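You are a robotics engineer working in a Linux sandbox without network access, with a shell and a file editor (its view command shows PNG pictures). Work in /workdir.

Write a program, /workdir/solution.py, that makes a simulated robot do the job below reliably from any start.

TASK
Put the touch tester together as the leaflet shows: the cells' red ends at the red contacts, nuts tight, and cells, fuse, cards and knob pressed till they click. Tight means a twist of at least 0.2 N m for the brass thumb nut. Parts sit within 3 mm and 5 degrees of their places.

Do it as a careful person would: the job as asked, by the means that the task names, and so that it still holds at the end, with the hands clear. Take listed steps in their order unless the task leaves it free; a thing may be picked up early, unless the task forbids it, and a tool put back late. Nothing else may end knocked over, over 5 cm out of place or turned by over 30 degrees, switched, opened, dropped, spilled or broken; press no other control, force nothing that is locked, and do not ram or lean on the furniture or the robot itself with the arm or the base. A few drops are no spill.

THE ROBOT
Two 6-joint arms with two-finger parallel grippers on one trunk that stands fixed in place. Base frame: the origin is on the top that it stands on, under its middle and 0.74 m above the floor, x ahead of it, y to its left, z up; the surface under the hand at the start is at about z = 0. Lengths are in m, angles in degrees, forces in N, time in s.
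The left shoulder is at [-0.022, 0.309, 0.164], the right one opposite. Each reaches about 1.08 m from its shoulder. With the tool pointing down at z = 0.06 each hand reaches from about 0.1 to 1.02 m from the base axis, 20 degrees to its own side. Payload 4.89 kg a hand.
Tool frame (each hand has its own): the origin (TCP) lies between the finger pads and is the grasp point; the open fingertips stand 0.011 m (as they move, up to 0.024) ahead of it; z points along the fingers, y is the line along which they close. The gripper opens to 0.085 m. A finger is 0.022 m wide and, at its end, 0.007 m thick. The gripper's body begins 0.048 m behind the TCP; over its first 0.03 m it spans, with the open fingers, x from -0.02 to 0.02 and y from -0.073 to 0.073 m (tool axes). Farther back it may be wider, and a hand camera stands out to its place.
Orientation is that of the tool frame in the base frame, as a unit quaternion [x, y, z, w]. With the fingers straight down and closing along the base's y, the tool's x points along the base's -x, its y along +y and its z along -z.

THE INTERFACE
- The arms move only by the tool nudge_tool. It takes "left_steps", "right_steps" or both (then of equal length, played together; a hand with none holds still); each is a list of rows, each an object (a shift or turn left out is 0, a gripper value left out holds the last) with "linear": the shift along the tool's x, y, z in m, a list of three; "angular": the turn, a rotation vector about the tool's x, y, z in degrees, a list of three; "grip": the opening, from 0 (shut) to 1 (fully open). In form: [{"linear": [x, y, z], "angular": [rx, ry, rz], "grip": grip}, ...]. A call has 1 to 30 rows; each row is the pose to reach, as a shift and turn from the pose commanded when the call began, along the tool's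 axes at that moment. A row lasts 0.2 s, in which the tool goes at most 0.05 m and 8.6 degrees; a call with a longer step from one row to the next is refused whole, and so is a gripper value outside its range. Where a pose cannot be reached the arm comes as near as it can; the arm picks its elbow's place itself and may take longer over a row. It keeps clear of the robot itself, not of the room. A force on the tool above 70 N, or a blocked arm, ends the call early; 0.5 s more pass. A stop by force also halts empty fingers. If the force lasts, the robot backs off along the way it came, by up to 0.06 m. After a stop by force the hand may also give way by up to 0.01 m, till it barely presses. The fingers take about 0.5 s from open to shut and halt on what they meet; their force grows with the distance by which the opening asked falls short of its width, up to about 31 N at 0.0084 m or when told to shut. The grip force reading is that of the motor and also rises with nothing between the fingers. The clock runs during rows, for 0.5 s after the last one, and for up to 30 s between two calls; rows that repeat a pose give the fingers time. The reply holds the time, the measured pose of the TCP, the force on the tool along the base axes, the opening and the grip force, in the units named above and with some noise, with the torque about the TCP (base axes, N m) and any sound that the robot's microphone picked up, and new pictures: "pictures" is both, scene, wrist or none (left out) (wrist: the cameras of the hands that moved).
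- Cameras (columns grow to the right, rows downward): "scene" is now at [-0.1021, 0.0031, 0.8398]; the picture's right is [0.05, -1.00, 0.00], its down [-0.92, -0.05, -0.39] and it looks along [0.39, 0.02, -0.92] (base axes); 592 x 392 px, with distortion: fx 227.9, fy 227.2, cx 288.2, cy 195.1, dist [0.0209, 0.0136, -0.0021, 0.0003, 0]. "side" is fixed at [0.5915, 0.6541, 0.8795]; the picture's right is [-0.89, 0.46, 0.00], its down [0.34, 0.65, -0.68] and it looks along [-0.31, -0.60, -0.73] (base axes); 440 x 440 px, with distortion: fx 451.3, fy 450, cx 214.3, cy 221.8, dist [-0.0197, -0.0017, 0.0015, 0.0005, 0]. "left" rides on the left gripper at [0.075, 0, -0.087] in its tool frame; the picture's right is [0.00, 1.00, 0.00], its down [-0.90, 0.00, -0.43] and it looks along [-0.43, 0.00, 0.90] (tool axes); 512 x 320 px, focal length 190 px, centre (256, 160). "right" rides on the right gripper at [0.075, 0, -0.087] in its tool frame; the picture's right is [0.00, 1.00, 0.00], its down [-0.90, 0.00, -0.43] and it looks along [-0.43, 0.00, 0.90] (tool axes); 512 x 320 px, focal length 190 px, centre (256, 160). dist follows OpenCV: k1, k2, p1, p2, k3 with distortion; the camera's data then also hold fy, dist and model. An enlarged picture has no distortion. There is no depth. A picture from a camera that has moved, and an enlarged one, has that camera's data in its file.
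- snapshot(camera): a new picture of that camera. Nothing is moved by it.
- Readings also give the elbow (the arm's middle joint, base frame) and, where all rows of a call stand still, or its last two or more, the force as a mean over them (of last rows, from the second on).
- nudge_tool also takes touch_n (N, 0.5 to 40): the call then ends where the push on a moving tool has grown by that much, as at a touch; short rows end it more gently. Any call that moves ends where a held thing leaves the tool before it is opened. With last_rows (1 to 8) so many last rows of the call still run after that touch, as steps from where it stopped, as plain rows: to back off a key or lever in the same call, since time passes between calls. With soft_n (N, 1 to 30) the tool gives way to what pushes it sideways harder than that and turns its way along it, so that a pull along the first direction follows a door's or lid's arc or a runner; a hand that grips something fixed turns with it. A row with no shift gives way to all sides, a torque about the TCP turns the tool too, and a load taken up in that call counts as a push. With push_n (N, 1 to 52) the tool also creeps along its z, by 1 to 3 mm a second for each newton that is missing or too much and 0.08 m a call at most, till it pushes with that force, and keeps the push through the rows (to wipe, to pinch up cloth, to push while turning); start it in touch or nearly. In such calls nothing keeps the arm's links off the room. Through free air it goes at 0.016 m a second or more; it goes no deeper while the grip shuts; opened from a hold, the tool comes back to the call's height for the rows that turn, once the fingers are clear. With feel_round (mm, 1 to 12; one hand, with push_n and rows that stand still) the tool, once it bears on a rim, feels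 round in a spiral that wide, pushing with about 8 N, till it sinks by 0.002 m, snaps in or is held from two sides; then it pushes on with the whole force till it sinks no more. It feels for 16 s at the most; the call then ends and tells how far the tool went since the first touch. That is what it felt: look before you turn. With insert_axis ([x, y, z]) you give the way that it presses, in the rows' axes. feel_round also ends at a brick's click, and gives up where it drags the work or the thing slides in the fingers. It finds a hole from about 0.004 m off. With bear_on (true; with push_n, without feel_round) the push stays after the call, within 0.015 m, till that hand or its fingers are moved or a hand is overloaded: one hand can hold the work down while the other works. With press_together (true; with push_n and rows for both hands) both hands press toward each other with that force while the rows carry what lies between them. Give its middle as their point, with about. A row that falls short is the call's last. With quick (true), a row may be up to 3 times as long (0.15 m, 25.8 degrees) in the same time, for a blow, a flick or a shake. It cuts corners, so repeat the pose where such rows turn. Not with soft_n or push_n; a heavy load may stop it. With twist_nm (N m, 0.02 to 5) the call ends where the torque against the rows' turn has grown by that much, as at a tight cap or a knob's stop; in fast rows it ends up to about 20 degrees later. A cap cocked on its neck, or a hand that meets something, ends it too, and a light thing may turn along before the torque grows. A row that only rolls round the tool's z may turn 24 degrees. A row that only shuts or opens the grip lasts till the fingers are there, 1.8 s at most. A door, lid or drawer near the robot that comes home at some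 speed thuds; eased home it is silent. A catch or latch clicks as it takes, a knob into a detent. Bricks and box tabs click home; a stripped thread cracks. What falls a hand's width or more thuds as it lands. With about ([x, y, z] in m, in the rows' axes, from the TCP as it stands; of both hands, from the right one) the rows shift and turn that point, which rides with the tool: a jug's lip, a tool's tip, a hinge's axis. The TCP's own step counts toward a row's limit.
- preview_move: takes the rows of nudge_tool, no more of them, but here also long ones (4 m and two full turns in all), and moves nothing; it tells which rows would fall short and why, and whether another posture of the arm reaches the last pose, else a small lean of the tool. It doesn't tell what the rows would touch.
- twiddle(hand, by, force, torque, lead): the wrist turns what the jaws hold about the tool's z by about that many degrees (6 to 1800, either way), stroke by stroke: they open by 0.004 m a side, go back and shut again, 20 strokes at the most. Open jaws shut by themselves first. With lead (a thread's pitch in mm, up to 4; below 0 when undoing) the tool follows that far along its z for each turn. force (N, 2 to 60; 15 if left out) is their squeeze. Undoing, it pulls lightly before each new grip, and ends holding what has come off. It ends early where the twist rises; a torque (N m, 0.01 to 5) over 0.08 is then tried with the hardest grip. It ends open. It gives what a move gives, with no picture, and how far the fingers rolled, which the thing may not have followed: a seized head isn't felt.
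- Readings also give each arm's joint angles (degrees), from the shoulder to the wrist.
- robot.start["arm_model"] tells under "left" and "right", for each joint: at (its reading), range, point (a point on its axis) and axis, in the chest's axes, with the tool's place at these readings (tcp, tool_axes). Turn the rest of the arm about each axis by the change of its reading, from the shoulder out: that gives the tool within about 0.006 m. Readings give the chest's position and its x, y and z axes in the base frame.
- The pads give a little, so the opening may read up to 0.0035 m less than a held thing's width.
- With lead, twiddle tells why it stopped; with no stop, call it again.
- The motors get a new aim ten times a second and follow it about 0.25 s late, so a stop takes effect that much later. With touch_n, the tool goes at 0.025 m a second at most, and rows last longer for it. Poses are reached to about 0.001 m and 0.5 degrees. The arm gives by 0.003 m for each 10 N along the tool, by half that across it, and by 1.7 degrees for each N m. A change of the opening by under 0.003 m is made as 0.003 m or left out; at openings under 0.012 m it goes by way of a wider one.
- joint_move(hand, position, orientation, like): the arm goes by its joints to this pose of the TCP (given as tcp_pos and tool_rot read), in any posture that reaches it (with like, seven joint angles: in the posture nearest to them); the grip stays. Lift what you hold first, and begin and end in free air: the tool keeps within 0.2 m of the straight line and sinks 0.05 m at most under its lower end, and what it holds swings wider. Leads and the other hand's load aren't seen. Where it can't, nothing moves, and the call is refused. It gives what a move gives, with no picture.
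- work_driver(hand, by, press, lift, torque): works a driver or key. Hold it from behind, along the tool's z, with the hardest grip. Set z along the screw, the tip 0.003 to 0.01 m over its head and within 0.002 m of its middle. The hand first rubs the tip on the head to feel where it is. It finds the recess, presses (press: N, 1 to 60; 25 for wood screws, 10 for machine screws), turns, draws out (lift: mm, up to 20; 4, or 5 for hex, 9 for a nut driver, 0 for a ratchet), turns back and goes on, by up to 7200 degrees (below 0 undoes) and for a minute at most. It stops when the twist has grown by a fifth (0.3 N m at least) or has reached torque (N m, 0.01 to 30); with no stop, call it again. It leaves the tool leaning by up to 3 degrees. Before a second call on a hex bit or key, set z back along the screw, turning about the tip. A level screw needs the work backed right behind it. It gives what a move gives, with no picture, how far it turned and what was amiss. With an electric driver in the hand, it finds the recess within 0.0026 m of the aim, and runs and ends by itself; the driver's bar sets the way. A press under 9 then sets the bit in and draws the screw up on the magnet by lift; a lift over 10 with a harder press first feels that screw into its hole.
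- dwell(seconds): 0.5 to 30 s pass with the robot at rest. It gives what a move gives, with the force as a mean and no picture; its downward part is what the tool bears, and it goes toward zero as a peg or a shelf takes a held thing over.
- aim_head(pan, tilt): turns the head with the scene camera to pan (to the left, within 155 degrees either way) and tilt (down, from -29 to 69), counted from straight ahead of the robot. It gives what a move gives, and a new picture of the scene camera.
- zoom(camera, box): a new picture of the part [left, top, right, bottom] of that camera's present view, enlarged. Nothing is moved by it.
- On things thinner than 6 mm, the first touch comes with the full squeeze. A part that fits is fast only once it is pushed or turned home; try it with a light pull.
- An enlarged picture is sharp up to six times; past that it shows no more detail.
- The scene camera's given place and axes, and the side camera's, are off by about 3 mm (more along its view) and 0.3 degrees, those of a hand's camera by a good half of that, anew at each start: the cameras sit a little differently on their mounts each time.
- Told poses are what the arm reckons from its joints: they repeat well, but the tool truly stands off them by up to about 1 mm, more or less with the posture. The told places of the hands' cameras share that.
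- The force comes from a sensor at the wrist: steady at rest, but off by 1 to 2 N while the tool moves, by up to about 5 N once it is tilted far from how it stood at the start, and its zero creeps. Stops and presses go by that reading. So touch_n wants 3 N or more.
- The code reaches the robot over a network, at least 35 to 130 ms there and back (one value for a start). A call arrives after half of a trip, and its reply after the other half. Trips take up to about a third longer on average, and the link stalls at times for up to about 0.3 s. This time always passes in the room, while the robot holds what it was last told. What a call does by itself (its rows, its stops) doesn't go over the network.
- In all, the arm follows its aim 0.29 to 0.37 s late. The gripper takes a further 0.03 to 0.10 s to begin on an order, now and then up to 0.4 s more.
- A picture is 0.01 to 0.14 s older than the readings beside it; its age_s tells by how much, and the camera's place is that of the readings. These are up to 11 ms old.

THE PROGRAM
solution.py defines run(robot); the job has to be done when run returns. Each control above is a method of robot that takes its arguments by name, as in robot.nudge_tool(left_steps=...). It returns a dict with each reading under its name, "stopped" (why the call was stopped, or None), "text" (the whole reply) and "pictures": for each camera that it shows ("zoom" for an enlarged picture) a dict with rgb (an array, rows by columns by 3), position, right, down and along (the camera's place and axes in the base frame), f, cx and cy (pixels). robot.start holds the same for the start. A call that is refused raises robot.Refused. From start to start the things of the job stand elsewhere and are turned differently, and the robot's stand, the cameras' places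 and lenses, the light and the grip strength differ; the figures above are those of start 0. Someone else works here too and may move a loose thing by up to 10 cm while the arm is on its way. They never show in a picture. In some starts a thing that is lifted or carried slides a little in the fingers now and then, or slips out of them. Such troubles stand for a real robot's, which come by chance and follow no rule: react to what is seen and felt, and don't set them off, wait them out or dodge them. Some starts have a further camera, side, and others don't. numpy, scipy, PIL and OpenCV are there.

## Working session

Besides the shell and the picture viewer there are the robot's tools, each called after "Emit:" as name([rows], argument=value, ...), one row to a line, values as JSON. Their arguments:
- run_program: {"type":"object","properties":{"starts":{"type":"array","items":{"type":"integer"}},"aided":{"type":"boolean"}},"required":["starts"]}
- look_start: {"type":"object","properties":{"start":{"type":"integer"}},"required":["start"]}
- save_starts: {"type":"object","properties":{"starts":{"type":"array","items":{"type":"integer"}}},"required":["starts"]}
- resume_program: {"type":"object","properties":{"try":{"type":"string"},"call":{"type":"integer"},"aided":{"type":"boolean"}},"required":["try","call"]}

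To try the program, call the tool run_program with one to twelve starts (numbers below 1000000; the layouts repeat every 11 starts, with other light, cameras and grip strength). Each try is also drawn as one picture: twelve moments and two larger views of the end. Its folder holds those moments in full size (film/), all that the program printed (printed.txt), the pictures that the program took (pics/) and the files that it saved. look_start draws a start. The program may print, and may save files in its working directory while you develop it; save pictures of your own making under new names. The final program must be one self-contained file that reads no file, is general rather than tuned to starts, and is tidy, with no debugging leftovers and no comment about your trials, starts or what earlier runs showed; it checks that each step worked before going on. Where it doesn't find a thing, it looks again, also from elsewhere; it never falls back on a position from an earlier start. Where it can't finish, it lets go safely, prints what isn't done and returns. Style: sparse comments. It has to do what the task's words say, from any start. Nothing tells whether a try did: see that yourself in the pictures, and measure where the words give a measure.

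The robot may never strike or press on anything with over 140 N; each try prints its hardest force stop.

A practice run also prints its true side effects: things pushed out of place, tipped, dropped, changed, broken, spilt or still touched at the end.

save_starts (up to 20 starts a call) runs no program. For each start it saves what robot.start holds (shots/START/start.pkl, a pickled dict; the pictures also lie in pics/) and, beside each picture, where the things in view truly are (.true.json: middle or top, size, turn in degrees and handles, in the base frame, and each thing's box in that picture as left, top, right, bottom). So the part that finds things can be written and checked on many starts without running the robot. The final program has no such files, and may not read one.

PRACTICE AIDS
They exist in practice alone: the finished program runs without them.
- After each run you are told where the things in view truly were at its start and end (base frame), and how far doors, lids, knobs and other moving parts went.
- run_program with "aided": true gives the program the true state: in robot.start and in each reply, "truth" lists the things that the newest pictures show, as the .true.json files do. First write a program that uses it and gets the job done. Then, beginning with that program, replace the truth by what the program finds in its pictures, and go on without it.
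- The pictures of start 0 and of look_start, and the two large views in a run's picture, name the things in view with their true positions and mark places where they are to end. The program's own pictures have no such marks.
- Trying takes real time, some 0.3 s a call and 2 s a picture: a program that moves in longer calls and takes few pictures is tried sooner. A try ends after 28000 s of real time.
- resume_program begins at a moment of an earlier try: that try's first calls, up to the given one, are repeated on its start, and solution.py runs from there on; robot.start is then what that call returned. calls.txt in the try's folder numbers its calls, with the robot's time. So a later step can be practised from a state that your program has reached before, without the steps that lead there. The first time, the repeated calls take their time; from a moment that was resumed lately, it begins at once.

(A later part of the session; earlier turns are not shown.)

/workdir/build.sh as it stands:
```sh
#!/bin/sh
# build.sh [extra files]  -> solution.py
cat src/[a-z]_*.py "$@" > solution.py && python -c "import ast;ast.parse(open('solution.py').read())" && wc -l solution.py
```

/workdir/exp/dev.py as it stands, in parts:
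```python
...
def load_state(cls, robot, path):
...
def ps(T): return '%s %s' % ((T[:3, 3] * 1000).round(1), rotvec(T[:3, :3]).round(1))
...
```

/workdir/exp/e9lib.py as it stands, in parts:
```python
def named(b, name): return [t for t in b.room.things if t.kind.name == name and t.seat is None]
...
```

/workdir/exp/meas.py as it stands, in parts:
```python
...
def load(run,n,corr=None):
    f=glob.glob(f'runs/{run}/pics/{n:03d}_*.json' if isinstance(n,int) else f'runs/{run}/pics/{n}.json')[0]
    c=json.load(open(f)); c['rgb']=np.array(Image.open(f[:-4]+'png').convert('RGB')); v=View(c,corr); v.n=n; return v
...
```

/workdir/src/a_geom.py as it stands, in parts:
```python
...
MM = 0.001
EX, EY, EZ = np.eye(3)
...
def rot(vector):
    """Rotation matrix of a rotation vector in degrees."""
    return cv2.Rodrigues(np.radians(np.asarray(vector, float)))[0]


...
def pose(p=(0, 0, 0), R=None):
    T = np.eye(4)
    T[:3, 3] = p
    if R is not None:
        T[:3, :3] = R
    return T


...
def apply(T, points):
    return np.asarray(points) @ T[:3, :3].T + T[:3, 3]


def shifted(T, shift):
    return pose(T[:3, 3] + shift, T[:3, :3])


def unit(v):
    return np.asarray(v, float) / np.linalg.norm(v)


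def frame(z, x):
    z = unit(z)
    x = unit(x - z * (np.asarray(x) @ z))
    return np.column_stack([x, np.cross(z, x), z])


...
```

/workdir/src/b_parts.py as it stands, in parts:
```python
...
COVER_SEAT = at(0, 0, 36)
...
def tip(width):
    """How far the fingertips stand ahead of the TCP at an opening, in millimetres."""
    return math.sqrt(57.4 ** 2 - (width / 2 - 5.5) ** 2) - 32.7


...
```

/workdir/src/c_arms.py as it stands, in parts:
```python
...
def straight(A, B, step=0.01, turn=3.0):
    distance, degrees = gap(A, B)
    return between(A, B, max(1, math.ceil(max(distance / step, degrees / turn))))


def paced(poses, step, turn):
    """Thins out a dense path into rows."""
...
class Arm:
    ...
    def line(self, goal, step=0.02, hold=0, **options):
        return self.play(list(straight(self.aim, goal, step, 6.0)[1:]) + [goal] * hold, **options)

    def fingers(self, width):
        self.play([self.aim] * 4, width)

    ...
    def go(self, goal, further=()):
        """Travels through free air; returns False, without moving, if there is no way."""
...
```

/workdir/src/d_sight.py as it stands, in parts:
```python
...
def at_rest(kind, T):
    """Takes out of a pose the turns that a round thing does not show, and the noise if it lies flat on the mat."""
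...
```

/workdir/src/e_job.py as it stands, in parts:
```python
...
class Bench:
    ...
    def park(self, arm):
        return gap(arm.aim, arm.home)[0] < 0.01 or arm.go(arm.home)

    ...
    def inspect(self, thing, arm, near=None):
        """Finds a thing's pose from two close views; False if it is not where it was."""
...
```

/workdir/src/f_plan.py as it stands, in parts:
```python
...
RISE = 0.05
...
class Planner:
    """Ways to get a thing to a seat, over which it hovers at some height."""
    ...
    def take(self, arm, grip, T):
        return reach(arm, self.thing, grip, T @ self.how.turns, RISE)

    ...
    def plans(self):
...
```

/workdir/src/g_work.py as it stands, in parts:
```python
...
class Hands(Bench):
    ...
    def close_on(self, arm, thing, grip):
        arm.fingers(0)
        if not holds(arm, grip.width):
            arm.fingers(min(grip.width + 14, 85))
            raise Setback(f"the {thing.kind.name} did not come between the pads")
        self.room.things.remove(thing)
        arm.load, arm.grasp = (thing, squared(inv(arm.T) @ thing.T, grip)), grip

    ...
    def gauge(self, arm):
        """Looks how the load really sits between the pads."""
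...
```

View /workdir/v/m.png

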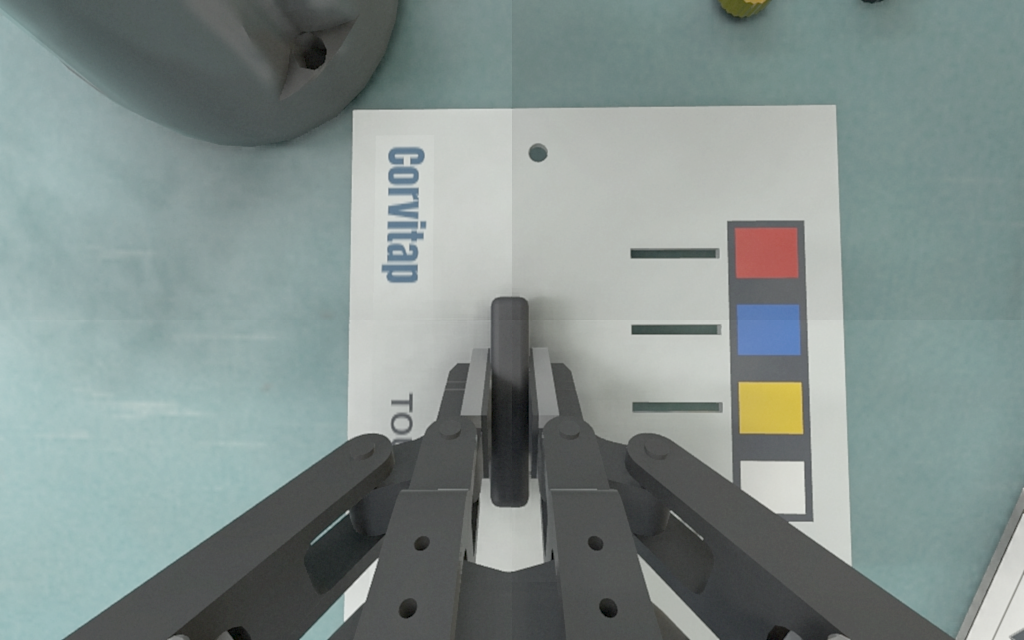

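```bash
cd /workdir && cat > exp/e11.py <<'E'
def run(robot):
    b = load_state(Hands, robot, '/workdir/runs/018_start12/s3.st')
    L, R = b.arms; b.park(R); R.fingers(0)
    base = L.chain.base * (1, 1, 0); first = True
    for bearing in (-45, -90, -135):
        d = rot(EZ * bearing) @ EX
        toward = unit((base + d * 0.1 - R.chain.base) * (1, 1, 0))
        for z in (0.01, 0.03, 0.045, 0.06, 0.08, 0.11):
            Rm = frame(unit(-d * 0.9 - EZ * 0.45), EZ)
            P = lambda r: pose(base + d * r + EZ * z - Rm[:, 2] * tip(0) * MM, Rm)
            far = shifted(P(0.22), EZ * 0.1)
            rows = paced(straight(R.aim, far), 0.1, 20) + [P(0.2)] + [P(r) for r in np.arange(0.15, 0.05, -0.006)]
            n0 = len(rows) - 17
            txt = robot.preview_move(right_steps=R.rows(rows))['text']
            print(bearing, z, n0, txt[:230 if first else 150].replace('\n', ' ')); first = False
E
./build.sh exp/dev.py exp/e9lib.py exp/e11.py
```

```text
1775 solution.py
```

Emit:
resume_program(try="018_start12", call=226, aided=true)

```text
start 12: the program ran to its end; ended at 333 s after 22 calls; force stops 0; side effects: none; picture: runs/021_start12/film.png
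truly, at the start (base frame, m): touch tester chassis middle [0.218, 0.006, 0.026], turned -18.0 degrees; main board middle [0.04, -0.215, 0.028], turned -3.0 degrees; tester cover middle [0.219, 0.249, 0.014], turned -88.0 degrees; cell middle [0.288, -0.458, 0.009], turned -126.0 degrees; cell middle [0.345, -0.406, 0.009], turned 40.0 degrees; fuse middle [0.362, -0.248, 0.003], turned 127.0 degrees; brass thumb nut middle [0.289, 0.418, 0.007], turned -91.0 degrees; brass thumb nut middle [0.24, 0.515, 0.007], turned -4.0 degrees; round knob middle [0.349, 0.426, 0.008], turned -157.0 degrees; red model card middle [0.247, -0.183, 0.026], turned -87.0 degrees; blue model card middle [0.252, -0.279, 0.026], turned -87.0 degrees; yellow model card middle [0.25, -0.247, 0.026], turned -87.0 degrees; white model card middle [0.246, -0.152, 0.026], turned -87.0 degrees; tester leaflet middle [0.514, 0.011, 0.133], turned -104.0 degrees; sealed cragfil carton middle [0.567, -0.435, 0.052], turned -93.0 degrees; sealed cragfil carton middle [0.573, -0.56, 0.052], turned -88.0 degrees
truly, at the end (base frame, m): touch tester chassis middle [0.218, 0.006, 0.026], turned -18.0 degrees; main board middle [0.227, 0.034, 0.034], turned -18.0 degrees; tester cover middle [0.219, 0.249, 0.014], turned -88.0 degrees; cell middle [0.251, -0.06, 0.021], turned -18.0 degrees; cell middle [0.152, -0.028, 0.021], turned -18.0 degrees; fuse middle [0.202, -0.044, 0.021], turned 162.0 degrees; brass thumb nut middle [0.289, 0.418, 0.007], turned -91.0 degrees; brass thumb nut middle [0.24, 0.515, 0.007], turned -4.0 degrees; round knob middle [0.349, 0.426, 0.008], turned -157.0 degrees; red model card middle [0.247, -0.183, 0.026], turned -87.0 degrees; blue model card middle [0.252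, -0.279, 0.026], turned -87.0 degrees; yellow model card middle [0.25, -0.247, 0.026], turned -87.0 degrees; white model card middle [0.246, -0.152, 0.026], turned -87.0 degrees; sealed ampelvo carton middle [0.565, 0.565, 0.051], turned -90.0 degrees; sealed cragfil carton middle [0.573, -0.56, 0.052], turned -88.0 degrees; sealed ampelvo carton middle [0.569, 0.44, 0.051], turned -88.0 degrees
 27 (row 10: the arm would meet the other arm; sho
-45 0.06 10 right hand would fall short: row 10, 11, 12, 13, 14, 15, 16, 17, 18, 19, 20, 21, 22, 23, 24, 25, 26, 27 (row 10: the arm would meet the other arm; sho
-45 0.08 10 right hand would fall short: row 10, 11, 12, 13, 14, 15, 16, 17, 18, 19, 20, 21, 22, 23, 24, 25, 26, 27 (row 10: the arm would meet the other arm; sho
-45 0.11 9 right hand would fall short: row 9, 10, 11, 12, 13, 14, 15, 16, 17, 18, 19, 20, 21, 22, 23, 24, 25, 26 (row 9: the arm would meet the other arm; short
-90 0.01 10 right hand would fall short: row 10, 11, 12, 13, 14, 15, 16, 17, 18, 19, 20, 21, 22, 23, 24, 25, 26, 27 (row 10: the arm would meet the robot's body; 
-90 0.03 10 right hand would fall short: row 10, 11, 12, 13, 14, 15, 16, 17, 18, 19, 20, 21, 22, 23, 24, 25, 26, 27 (row 10: the arm would meet the robot's body; 
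-90 0.045 10 right hand would fall short: row 10, 11, 12, 13, 14, 15, 16, 17, 18, 19, 20, 21, 22, 23, 24, 25, 26, 27 (row 10: the arm would meet the robot's body; 
-90 0.06 9 right hand would fall short: row 10, 11, 12, 13, 14, 15, 16, 17, 18, 19, 20, 21, 22, 23, 24, 25, 26 (row 10: the arm would meet the robot's body; shor
-90 0.08 9 right hand would fall short: row 10, 11, 12, 13, 14, 15, 16, 17, 18, 19, 20, 21, 22, 23, 24, 25, 26 (row 10: the arm would meet the robot's body; shor
-90 0.11 9 right hand would fall short: row 10, 11, 12, 13, 14, 15, 16, 17, 18, 19, 20, 21, 22, 23, 24, 25, 26 (row 10: the arm would meet the robot's body; shor
-135 0.01 11 right hand would fall short: row 7, 8, 9, 10, 11, 12, 13, 14, 15, 16, 17, 18, 19, 20, 21, 22, 23, 24, 25, 26, 27, 28 (row 7: the arm would meet the ro
-135 0.03 11 right hand would fall short: row 7, 8, 9, 10, 11, 12, 13, 14, 15, 16, 17, 18, 19, 20, 21, 22, 23, 24, 25, 26, 27, 28 (row 7: the arm would meet the ro
-135 0.045 11 right hand would fall short: row 7, 8, 9, 10, 11, 12, 13, 14, 15, 16, 17, 18, 19, 20, 21, 22, 23, 24, 25, 26, 27, 28 (row 7: the arm would meet the ro
-135 0.06 11 right hand would fall short: row 7, 8, 9, 10, 11, 12, 13, 14, 15, 16, 17, 18, 19, 20, 21, 22, 23, 24, 25, 26, 27, 28 (row 7: the arm would meet the ro
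-135 0.08 11 right hand would fall short: row 7, 8, 9, 10, 11, 12, 13, 14, 15, 16, 17, 18, 19, 20, 21, 22, 23, 24, 25, 26, 27, 28 (row 7: the arm would meet the ro
-135 0.11 11 right hand would fall short: row 7, 8, 9, 10, 11, 12, 13, 14, 15, 16, 17, 18, 19, 20, 21, 22, 23, 24, 25, 26, 27, 28 (row 7: the arm would meet the ro
```

```bash
cd /workdir && cat > exp/e10.py <<'E'
def run(robot):
    global RISE
    b = load_state(Hands, robot, '/workdir/runs/018_start12/s3.st')
    ch = named(b, 'chassis')[0]; t = named(b, 'cover')[0]
    t.T = at_rest(t.kind, t.T)
    p = Planner(b.arms, t, ch.T @ COVER_SEAT, 0.034).plans()[0]; arm = p.arm
    arm.fingers(p.take.opening); b.inspect(t, arm, shifted(p.take.T, EZ * RISE))
    p = Planner(b.arms, t, ch.T @ COVER_SEAT, 0.034).plans()[0]
    arm.go(shifted(p.take.T, EZ * RISE)); arm.line(p.take.T, 0.005, hold=1); b.close_on(arm, t, p.grip)
    base = arm.chain.base; G = arm.aim.copy()
    def corner():
        c = apply(arm.T @ arm.load[1], np.array([-105, -90, 1.5]) * MM); return round(np.linalg.norm((c - base)[:2]) * 1000, 1), round(c[2] * 1000, 1)
    for h in (0.006, 0.012):
        arm.line(shifted(G, EZ * h), 0.004, hold=3); print('lift', corner(), arm.force)
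    arm.line(shifted(G, EZ * 0.012 + EX * 0.04), 0.006, hold=3); print(' gauge', b.gauge(arm), ps(arm.load[1] @ arm.grasp.T), arm.force)
    for h in (0.012, 0.022, 0.032, 0.045, 0.06, 0.08, 0.11):
        arm.line(shifted(G, EZ * h + EX * 0.04), 0.006, hold=2)
        r = arm.line(shifted(G, EZ * h - EX * 0.02), 0.003, touch_n=3); print(h, bool(r), corner(), arm.force)
        arm.line(shifted(G, EZ * h + EX * 0.04), 0.006)
    print(' gauge', b.gauge(arm), ps(arm.load[1] @ arm.grasp.T), arm.force)
E
./build.sh exp/dev.py exp/e9lib.py exp/e10.py
```

```text
1780 solution.py
```

Emit:
resume_program(try="018_start12", call=226, aided=true)

```text
start 12: the program ran to its end; ended at 412 s after 47 calls; force stops 0; side effects: touch cover is still touched; picture: runs/022_start12/film.png
truly, at the start (base frame, m): touch tester chassis middle [0.218, 0.006, 0.026], turned -18.0 degrees; main board middle [0.04, -0.215, 0.028], turned -3.0 degrees; tester cover middle [0.219, 0.249, 0.014], turned -88.0 degrees; cell middle [0.288, -0.458, 0.009], turned -126.0 degrees; cell middle [0.345, -0.406, 0.009], turned 40.0 degrees; fuse middle [0.362, -0.248, 0.003], turned 127.0 degrees; brass thumb nut middle [0.289, 0.418, 0.007], turned -91.0 degrees; brass thumb nut middle [0.24, 0.515, 0.007], turned -4.0 degrees; round knob middle [0.349, 0.426, 0.008], turned -157.0 degrees; red model card middle [0.247, -0.183, 0.026], turned -87.0 degrees; blue model card middle [0.252, -0.279, 0.026], turned -87.0 degrees; yellow model card middle [0.25, -0.247, 0.026], turned -87.0 degrees; white model card middle [0.246, -0.152, 0.026], turned -87.0 degrees; tester leaflet middle [0.514, 0.011, 0.133], turned -104.0 degrees; sealed cragfil carton middle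 [0.567, -0.435, 0.052], turned -93.0 degrees; sealed cragfil carton middle [0.573, -0.56, 0.052], turned -88.0 degrees
truly, at the end (base frame, m): touch tester chassis middle [0.218, 0.006, 0.026], turned -18.0 degrees; main board middle [0.227, 0.034, 0.034], turned -18.0 degrees; tester cover middle [0.258, 0.25, 0.123], turned -88.0 degrees; cell middle [0.251, -0.06, 0.021], turned -18.0 degrees; cell middle [0.152, -0.028, 0.021], turned -18.0 degrees; brass thumb nut middle [0.289, 0.418, 0.007], turned -91.0 degrees; brass thumb nut middle [0.24, 0.515, 0.007], turned -4.0 degrees; round knob middle [0.349, 0.426, 0.008], turned -157.0 degrees; red model card middle [0.247, -0.183, 0.026], turned -87.0 degrees; blue model card middle [0.252, -0.279, 0.026], turned -87.0 degrees; yellow model card middle [0.25, -0.247, 0.026], turned -87.0 degrees; white model card middle [0.246, -0.152, 0.026], turned -87.0 degrees; sealed cragfil carton middle [0.573, -0.56, 0.052], turned -88.0 degrees; sealed ampelvo carton middle [0.561, 0.31, 0.051], turned -92.0 degrees; sealed cragfil carton middle [0.567, -0.435, 0.052], turned -93.0 degrees; tester leaflet middle [0.514, 0.011, 0.133], turned -104.0 degrees
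lift (np.float64(94.7), np.float64(7.1)) [-0.21 -0.46 -3.05]
lift (np.float64(94.5), np.float64(13.4)) [-0.69  0.24 -2.97]
 gauge 0.965308666229248 [-1.2  0.  -0.5] [-0.   0.  -0.1] [ 0.2  -0.76 -2.56]
0.012 False (np.float64(83.0), np.float64(13.4)) [-0.4 -0.3 -1.7]
0.022 False (np.float64(83.2), np.float64(23.4)) [ 0.4 -0.8 -2.5]
0.032 False (np.float64(83.3), np.float64(33.2)) [ 0.2 -0.4 -2.7]
0.045 True (np.float64(99.7), np.float64(46.0)) [-0.9 -5.6 -2.5]
0.06 True (np.float64(99.4), np.float64(61.2)) [-0.2 -4.1 -2.5]
0.08 False (np.float64(82.6), np.float64(81.3)) [ 0.1 -0.8 -3.5]
0.11 False (np.float64(82.3), np.float64(111.2)) [ 0.6 -0.6 -3.5]
 gauge 0.9587342143058777 [-1.3  0.1 -0.6] [ 0.2 -0.1  0.1] [-0.1 -1.4 -3.1]
```

```bash
cd /workdir && cat build.sh && wc -l src/*.py exp/*.py && cat src/a_geom.py
```

```text
#!/bin/sh
# build.sh [extra files]  -> solution.py
cat src/[a-z]_*.py "$@" > solution.py && python -c "import ast;ast.parse(open('solution.py').read())" && wc -l solution.py
   314 src/a_geom.py
   136 src/b_parts.py
    76 src/b_partskinds.py
   391 src/c_arms.py
   317 src/d_sight.py
    80 src/e_job.py
   238 src/f_plan.py
   108 src/g_work.py
    41 exp/base.py
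    15 exp/c1.py
    22 exp/c2.py
    35 exp/c3.py
    49 exp/dev.py
    13 exp/dump.py
    22 exp/e1.py
    20 exp/e10.py
    15 exp/e11.py
    41 exp/e2.py
    40 exp/e3.py
    17 exp/e4.py
    32 exp/e5.py
    12 exp/e6.py
    42 exp/e7.py
    27 exp/e8.py
    62 exp/e9.py
    51 exp/e9lib.py
    35 exp/fitcol.py
    21 exp/k1.py
    12 exp/k2.py
    28 exp/kin.py
    37 exp/m1.py
    12 exp/m1b.py
    53 exp/m2.py
    29 exp/m3.py
    70 exp/meas.py
    77 exp/off.py
    20 exp/p1.py
    13 exp/p2.py
    10 exp/p3.py
    16 exp/p4.py
     9 exp/p5.py
    22 exp/q1.py
    16 exp/q2.py
    40 exp/tri.py
  2736 total
"""Assembles the touch tester with two arms, guided by the hand cameras."""
import copy
import itertools
import math

import cv2
import numpy as np
from scipy.spatial import ConvexHull
from scipy.spatial.transform import Rotation

MM = 0.001
EX, EY, EZ = np.eye(3)
DOWN = np.diag([-1.0, 1.0, -1.0])


# ---------------------------------------------------------------- poses

def rot(vector):
    """Rotation matrix of a rotation vector in degrees."""
    return cv2.Rodrigues(np.radians(np.asarray(vector, float)))[0]


def rotvec(R):
    return np.degrees(Rotation.from_matrix(R).as_rotvec())


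def pose(p=(0, 0, 0), R=None):
    T = np.eye(4)
    T[:3, 3] = p
    if R is not None:
        T[:3, :3] = R
    return T


def at(x=0.0, y=0.0, z=0.0, R=None):
    """A pose given in millimetres."""
    return pose(np.array([x, y, z]) * MM, R)


def inv(T):
    return pose(-T[:3, :3].T @ T[:3, 3], T[:3, :3].T)


def apply(T, points):
    return np.asarray(points) @ T[:3, :3].T + T[:3, 3]


def shifted(T, shift):
    return pose(T[:3, 3] + shift, T[:3, :3])


def unit(v):
    return np.asarray(v, float) / np.linalg.norm(v)


def frame(z, x):
    z = unit(z)
    x = unit(x - z * (np.asarray(x) @ z))
    return np.column_stack([x, np.cross(z, x), z])


def heading(v):
    return math.degrees(math.atan2(v[1], v[0]))


def flat(p, yaw):
    return pose(p, rot(EZ * yaw))


def angle(a, b):
    return math.degrees(math.acos(np.clip(unit(a) @ unit(b), -1, 1)))


def blend(poses):
    poses = np.array(poses)
    return pose(poses[:, :3, 3].mean(0), Rotation.from_matrix(poses[:, :3, :3]).mean().as_matrix())


def gap(A, B):
    """Distance and angle between two poses."""
    cosine = (np.trace(A[:3, :3].T @ B[:3, :3]) - 1) / 2
    return np.linalg.norm(A[:3, 3] - B[:3, 3]), math.degrees(math.acos(np.clip(cosine, -1, 1)))


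# ---------------------------------------------------------------- shapes (built in millimetres)

def box(x0, x1, y0, y1, z0, z1):
    return np.array(list(itertools.product((x0, x1), (y0, y1), (z0, z1))), float)


def ring(x, y, r, z, n=24, phase=0.0):
    a = np.radians(phase) + np.arange(n) * 2 * np.pi / n
    return np.column_stack([x + r * np.cos(a), y + r * np.sin(a), np.full(n, z)])


def lathe(x, y, profile, n=24, phase=0.0):
    return np.vstack([ring(x, y, r, z, n, phase) for r, z in profile])


def rounded(x0, x1, y0, y1, z0, z1, r):
    a = math.sqrt(2) - 1
    offsets = np.array([np.roll([1, a, a], k) for k in range(3)]) * r
    corners = box(x0 + r, x1 - r, y0 + r, y1 - r, z0 + r, z1 - r)
    signs = box(-1, 1, -1, 1, -1, 1)
    return (corners[:, None] + signs[:, None] * offsets).reshape(-1, 3)


def rect(x0, x1, y0, y1, z):
    return np.array([[x0, y0, z], [x1, y0, z], [x1, y1, z], [x0, y1, z]], float)


class Shape:
    """Convex solids and flat marks, as edges to match and as planes that hide."""

    def __init__(self, solids=(), marks=(), smooth=(), hiding=()):
        points, edges, self.planes, self.corners = [], [], [], []
        count = 0
        for kind, group in (("sharp", solids), ("smooth", smooth), ("hiding", hiding)):
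            for solid in group:
                solid = np.asarray(solid, float) * MM
                hull = ConvexHull(solid)
                faces = hull.equations
                self.planes.append(np.unique(faces.round(7), axis=0))
                self.corners.append(solid)
                for i, (simplex, others) in enumerate(zip(hull.simplices, hull.neighbors)):
                    for k, j in enumerate(others):
                        cosine = faces[i, :3] @ faces[j, :3]
                        if kind != "hiding" and i < j and cosine < 0.9999:
                            ends = np.delete(simplex, k) + count
                            edges.append((*ends, *faces[i, :3], *faces[j, :3], kind == "sharp" and cosine < 0.8))
                points.append(solid)
                count += len(solid)
        for mark in marks:
            mark = np.asarray(mark, float) * MM
            normal = unit(np.cross(mark[1] - mark[0], mark[2] - mark[1]))
            for k in range(len(mark)):
                edges.append((count + k, count + (k + 1) % len(mark), *normal, *normal, True))
            points.append(mark)
            count += len(mark)
        edges = np.array(edges, float).reshape(-1, 9)
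        self.points = np.vstack(points)
        self.ends = edges[:, :2].astype(int)
        self.normals = edges[:, 2:8].reshape(-1, 2, 3)
        self.sharp = edges[:, 8] > 0
        self.middle = (self.points.min(0) + self.points.max(0)) / 2

    def hides(self, eye, points, grow=0.0):
        """Which points are hidden from the eye; both in the shape's own frame."""
        hidden = np.zeros(len(points), bool)
        rays = points - eye
        length = np.linalg.norm(rays, axis=1)
        rays = rays / length[:, None]
        for planes, corners in zip(self.planes, self.corners):
            centre = corners.mean(0) - eye
            reach = np.linalg.norm(corners - corners.mean(0), axis=1).max() + 2 * abs(grow)
            near = np.flatnonzero(centre @ centre - (rays @ centre) ** 2 < reach ** 2)
            if not len(near):
                continue
            rate = rays[near] @ planes[:, :3].T
            rate[np.abs(rate) < 1e-9] = 1e-9
            t = (grow - planes[:, :3] @ eye - planes[:, 3]) / rate
            enter = np.where(rate < 0, t, 0).max(1)
            leave = np.minimum(np.where(rate > 0, t, 9).min(1), length[near])
            hidden[near] |= leave > enter
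        return hidden

    def distance(self, points):
        """Lower bound of the distance of points (own frame) from the solids."""
        return np.min([(points @ p[:, :3].T + p[:, 3]).max(1) for p in self.planes], axis=0)


# ---------------------------------------------------------------- pictures and edge matching

def sight_gaps(eye, points, capsules):
    """How near the lines from the eye to the points come to capsules (rows: two ends and a radius)."""
    ray, run, off = (points - eye)[:, None], capsules[:, 3:6] - capsules[:, :3], eye - capsules[:, :3]
    rr, cc, rc = (ray * ray).sum(-1), (run * run).sum(-1) + 1e-9, (ray * run).sum(-1)
    ro, co = (ray * off).sum(-1), (run * off).sum(-1)
    s = np.clip((rc * co - ro * cc) / np.maximum(rr * cc - rc * rc, 1e-15), 0, 1)
    t = np.clip((rc * s + co) / cc, 0, 1)
    s = np.clip((rc * t - ro) / rr, 0, 1)
    return (np.linalg.norm(off + ray * s[..., None] - run * t[..., None], axis=-1) - capsules[:, 6]).min(1, initial=1.0)


class View:
    """A picture with its camera pose; `screens` (shape, pose) and `bars` (capsules) block the sight."""

    def __init__(self, picture, correction=None):
        self.rgb = np.asarray(picture["rgb"])
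        self.size = np.array(self.rgb.shape[1::-1])
        self.f = float(picture["f"])
        self.centre = np.array([picture["cx"], picture["cy"]], float)
        axes = np.column_stack([picture[k] for k in ("right", "down", "along")])
        u, _, vt = np.linalg.svd(axes)
        self.told = pose(picture["position"], u @ vt)
        self.T = self.told if correction is None else self.told @ correction
        self.screens = []
        self.bars = np.zeros((0, 7))
        self.labels = None
        self.tone = cv2.GaussianBlur(np.sqrt(self.rgb.astype(np.float32) + 12), (0, 0), 0.7)

    @property
    def eye(self):
        return self.T[:3, 3]

    def project(self, points):
        local = (np.asarray(points) - self.eye) @ self.T[:3, :3]
        return local[..., :2] / np.maximum(local[..., 2:], 1e-4) * self.f + self.centre

    def rays(self, pixels):
        xy = (np.asarray(pixels, float) - self.centre) / self.f
        return np.concatenate([xy, np.ones_like(xy[..., :1])], -1) @ self.T[:3, :3].T

    def on_level(self, pixels, z):
        rays = self.rays(pixels)
        return self.eye + rays * ((z - self.eye[2]) / np.minimum(rays[..., 2:], -1e-3))

    def inside(self, pixels, margin=0.0):
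        return np.all((pixels >= margin) & (pixels <= self.size - margin), axis=-1)

    def blocked(self, points, grow=0.6 * MM):
        hidden = sight_gaps(self.eye, points, self.bars) < 0
        for shape, T in self.screens:
            back = inv(T)
            hidden |= shape.hides(apply(back, self.eye), apply(back, points), grow)
        return hidden

    def sample(self, image, pixels):
        grid = (np.asarray(pixels) - 0.5).astype(np.float32)
        grid = grid[:, None] if grid.ndim == 2 else grid
        values = cv2.remap(image, grid[..., 0], grid[..., 1], cv2.INTER_LINEAR, borderMode=cv2.BORDER_REPLICATE)
        return values[:, 0] if np.ndim(pixels) == 2 else values


def edge_samples(view, shape, T, spacing=4.0):
    """Visible points on the shape's edges: edge numbers, fractions along them, own-frame points, picture normals."""
    eye = apply(inv(T), view.eye)
    a, b = shape.points[shape.ends[:, 0]], shape.points[shape.ends[:, 1]]
    facing = np.einsum("ijk,ik->ij", shape.normals, eye - a) > 0
    shown = (facing[:, 0] != facing[:, 1]) | (facing[:, 0] & shape.sharp)
    ahead = np.minimum(*[(apply(T, e) - view.eye) @ view.T[:3, 2] for e in (a, b)]) > 0.01
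    run = view.project(apply(T, b)) - view.project(apply(T, a))
    length = np.linalg.norm(run, axis=1)
    edges = np.flatnonzero(shown & ahead & (length > 0.3))
    counts = np.floor(np.minimum(length[edges], 2000) / spacing + (edges * 0.618) % 1).astype(int)
    index = np.repeat(edges, counts)
    fraction = (np.arange(len(index)) - np.repeat(np.cumsum(counts) - counts, counts) + 0.5) / np.repeat(counts, counts)
    points = a[index] + (b - a)[index] * fraction[:, None]
    keep = np.flatnonzero(view.inside(view.project(apply(T, points)), 3))
    keep = keep[~shape.hides(eye, points[keep], -0.05 * MM)]
    keep = keep[~view.blocked(apply(T, points[keep]))]
    along = run[index[keep]] / length[index[keep], None]
    return index[keep], fraction[keep], points[keep], np.column_stack([along[:, 1], -along[:, 0]])


def edge_offsets(view, pixels, normals, width):
    """Offset along each normal to the likeliest edge within about `width` pixels, and its weight."""
    reach = int(math.ceil(2.2 * width)) + 2
    steps = np.arange(-reach, reach + 1, dtype=float)
    line = pixels[:, None] + normals[:, None] * steps[None, :, None]
    along = np.column_stack([-normals[:, 1], normals[:, 0]])[:, None]
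    profile = sum(view.sample(view.tone, line + along * k) for k in (-1.5, 0, 1.5)) / 3
    slope = np.linalg.norm(profile[:, 2:] - profile[:, :-2], axis=2)
    left, mid, right = slope[:, :-2], slope[:, 1:-1], slope[:, 2:]
    offsets = steps[2:-2] + 0.5 * (right - left) / np.maximum(2 * mid - left - right, 1e-6)
    offsets = np.clip(offsets, steps[2:-2] - 0.5, steps[2:-2] + 0.5)
    strength = mid ** 2 / (mid ** 2 + 0.7 ** 2) * ((mid >= left) & (mid > right))
    best = np.argmax(strength * np.exp(-0.5 * (offsets / (1.5 * width)) ** 2), axis=1)
    rows = np.arange(len(best))
    return offsets[rows, best], strength[rows, best]


FREE = (15, 15, 15, 15, 15, 15)
UPRIGHT = (15, 15, 0.5, 0.15, 0.15, 15)


def fit(views, shape, T, slack=UPRIGHT, width=6.0, axes=None):
    """Refines a pose on the pictures' edges. `slack` is how far (mm, degrees) it may plausibly move
    along and about `axes` (default: the base axes). Returns the pose and the share of edges that match."""
    axes = np.eye(3) if axes is None else axes
    shapes = shape if isinstance(shape, list) else [shape] * len(views)
    slack = np.maximum(np.array(slack, float), 1e-3)
    moved = np.zeros(6)
    widths = [max(width * 0.7 ** k, 1.0) for k in range(int(math.log(max(width, 1)) / 0.357) + 4)]
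    score = 0.0
    for w in widths:
        pivot = apply(T, shapes[0].middle)
        rows, offsets, strengths = [], [], []
        for view, shape in zip(views, shapes):
            _, _, points, normals = edge_samples(view, shape, T, 3.0 + 0.5 * w)
            if len(points) < 5:
                continue
            world = apply(T, points)
            pixels = view.project(world)
            offset, strength = edge_offsets(view, pixels, normals, w)
            motions = [np.broadcast_to(e * MM, world.shape) for e in axes.T]
            motions += [np.cross(e, world - pivot) * math.radians(1) for e in axes.T]
            rows.append(np.column_stack([((view.project(world + 0.01 * m) - pixels) * normals).sum(1) * 100
                                         for m in motions]))
            offsets.append(offset)
            strengths.append(strength)
        if not rows:
            return T, 0.0
        J, offset, strength = np.vstack(rows), np.concatenate(offsets), np.concatenate(strengths)
        step = np.zeros(6)
        for scale in (2.0, 1.2, 0.8, 0.6):
            weight = strength / (1 + ((offset - J @ step) / (scale * w)) ** 2) ** 2 / (4.0 * w ** 2)
            step = np.linalg.solve(J.T @ (J * weight[:, None]) + np.diag(slack ** -2.0),
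                                   J.T @ (weight * offset) - moved * slack ** -2.0)
        moved += step
        turn = rot(axes @ step[3:])
        T = pose(pivot + turn @ (T[:3, 3] - pivot) + axes @ step[:3] * MM, turn @ T[:3, :3])
        score = float(np.mean(strength * (np.abs(offset - J @ step) < 1.2)))
    return T, score
```

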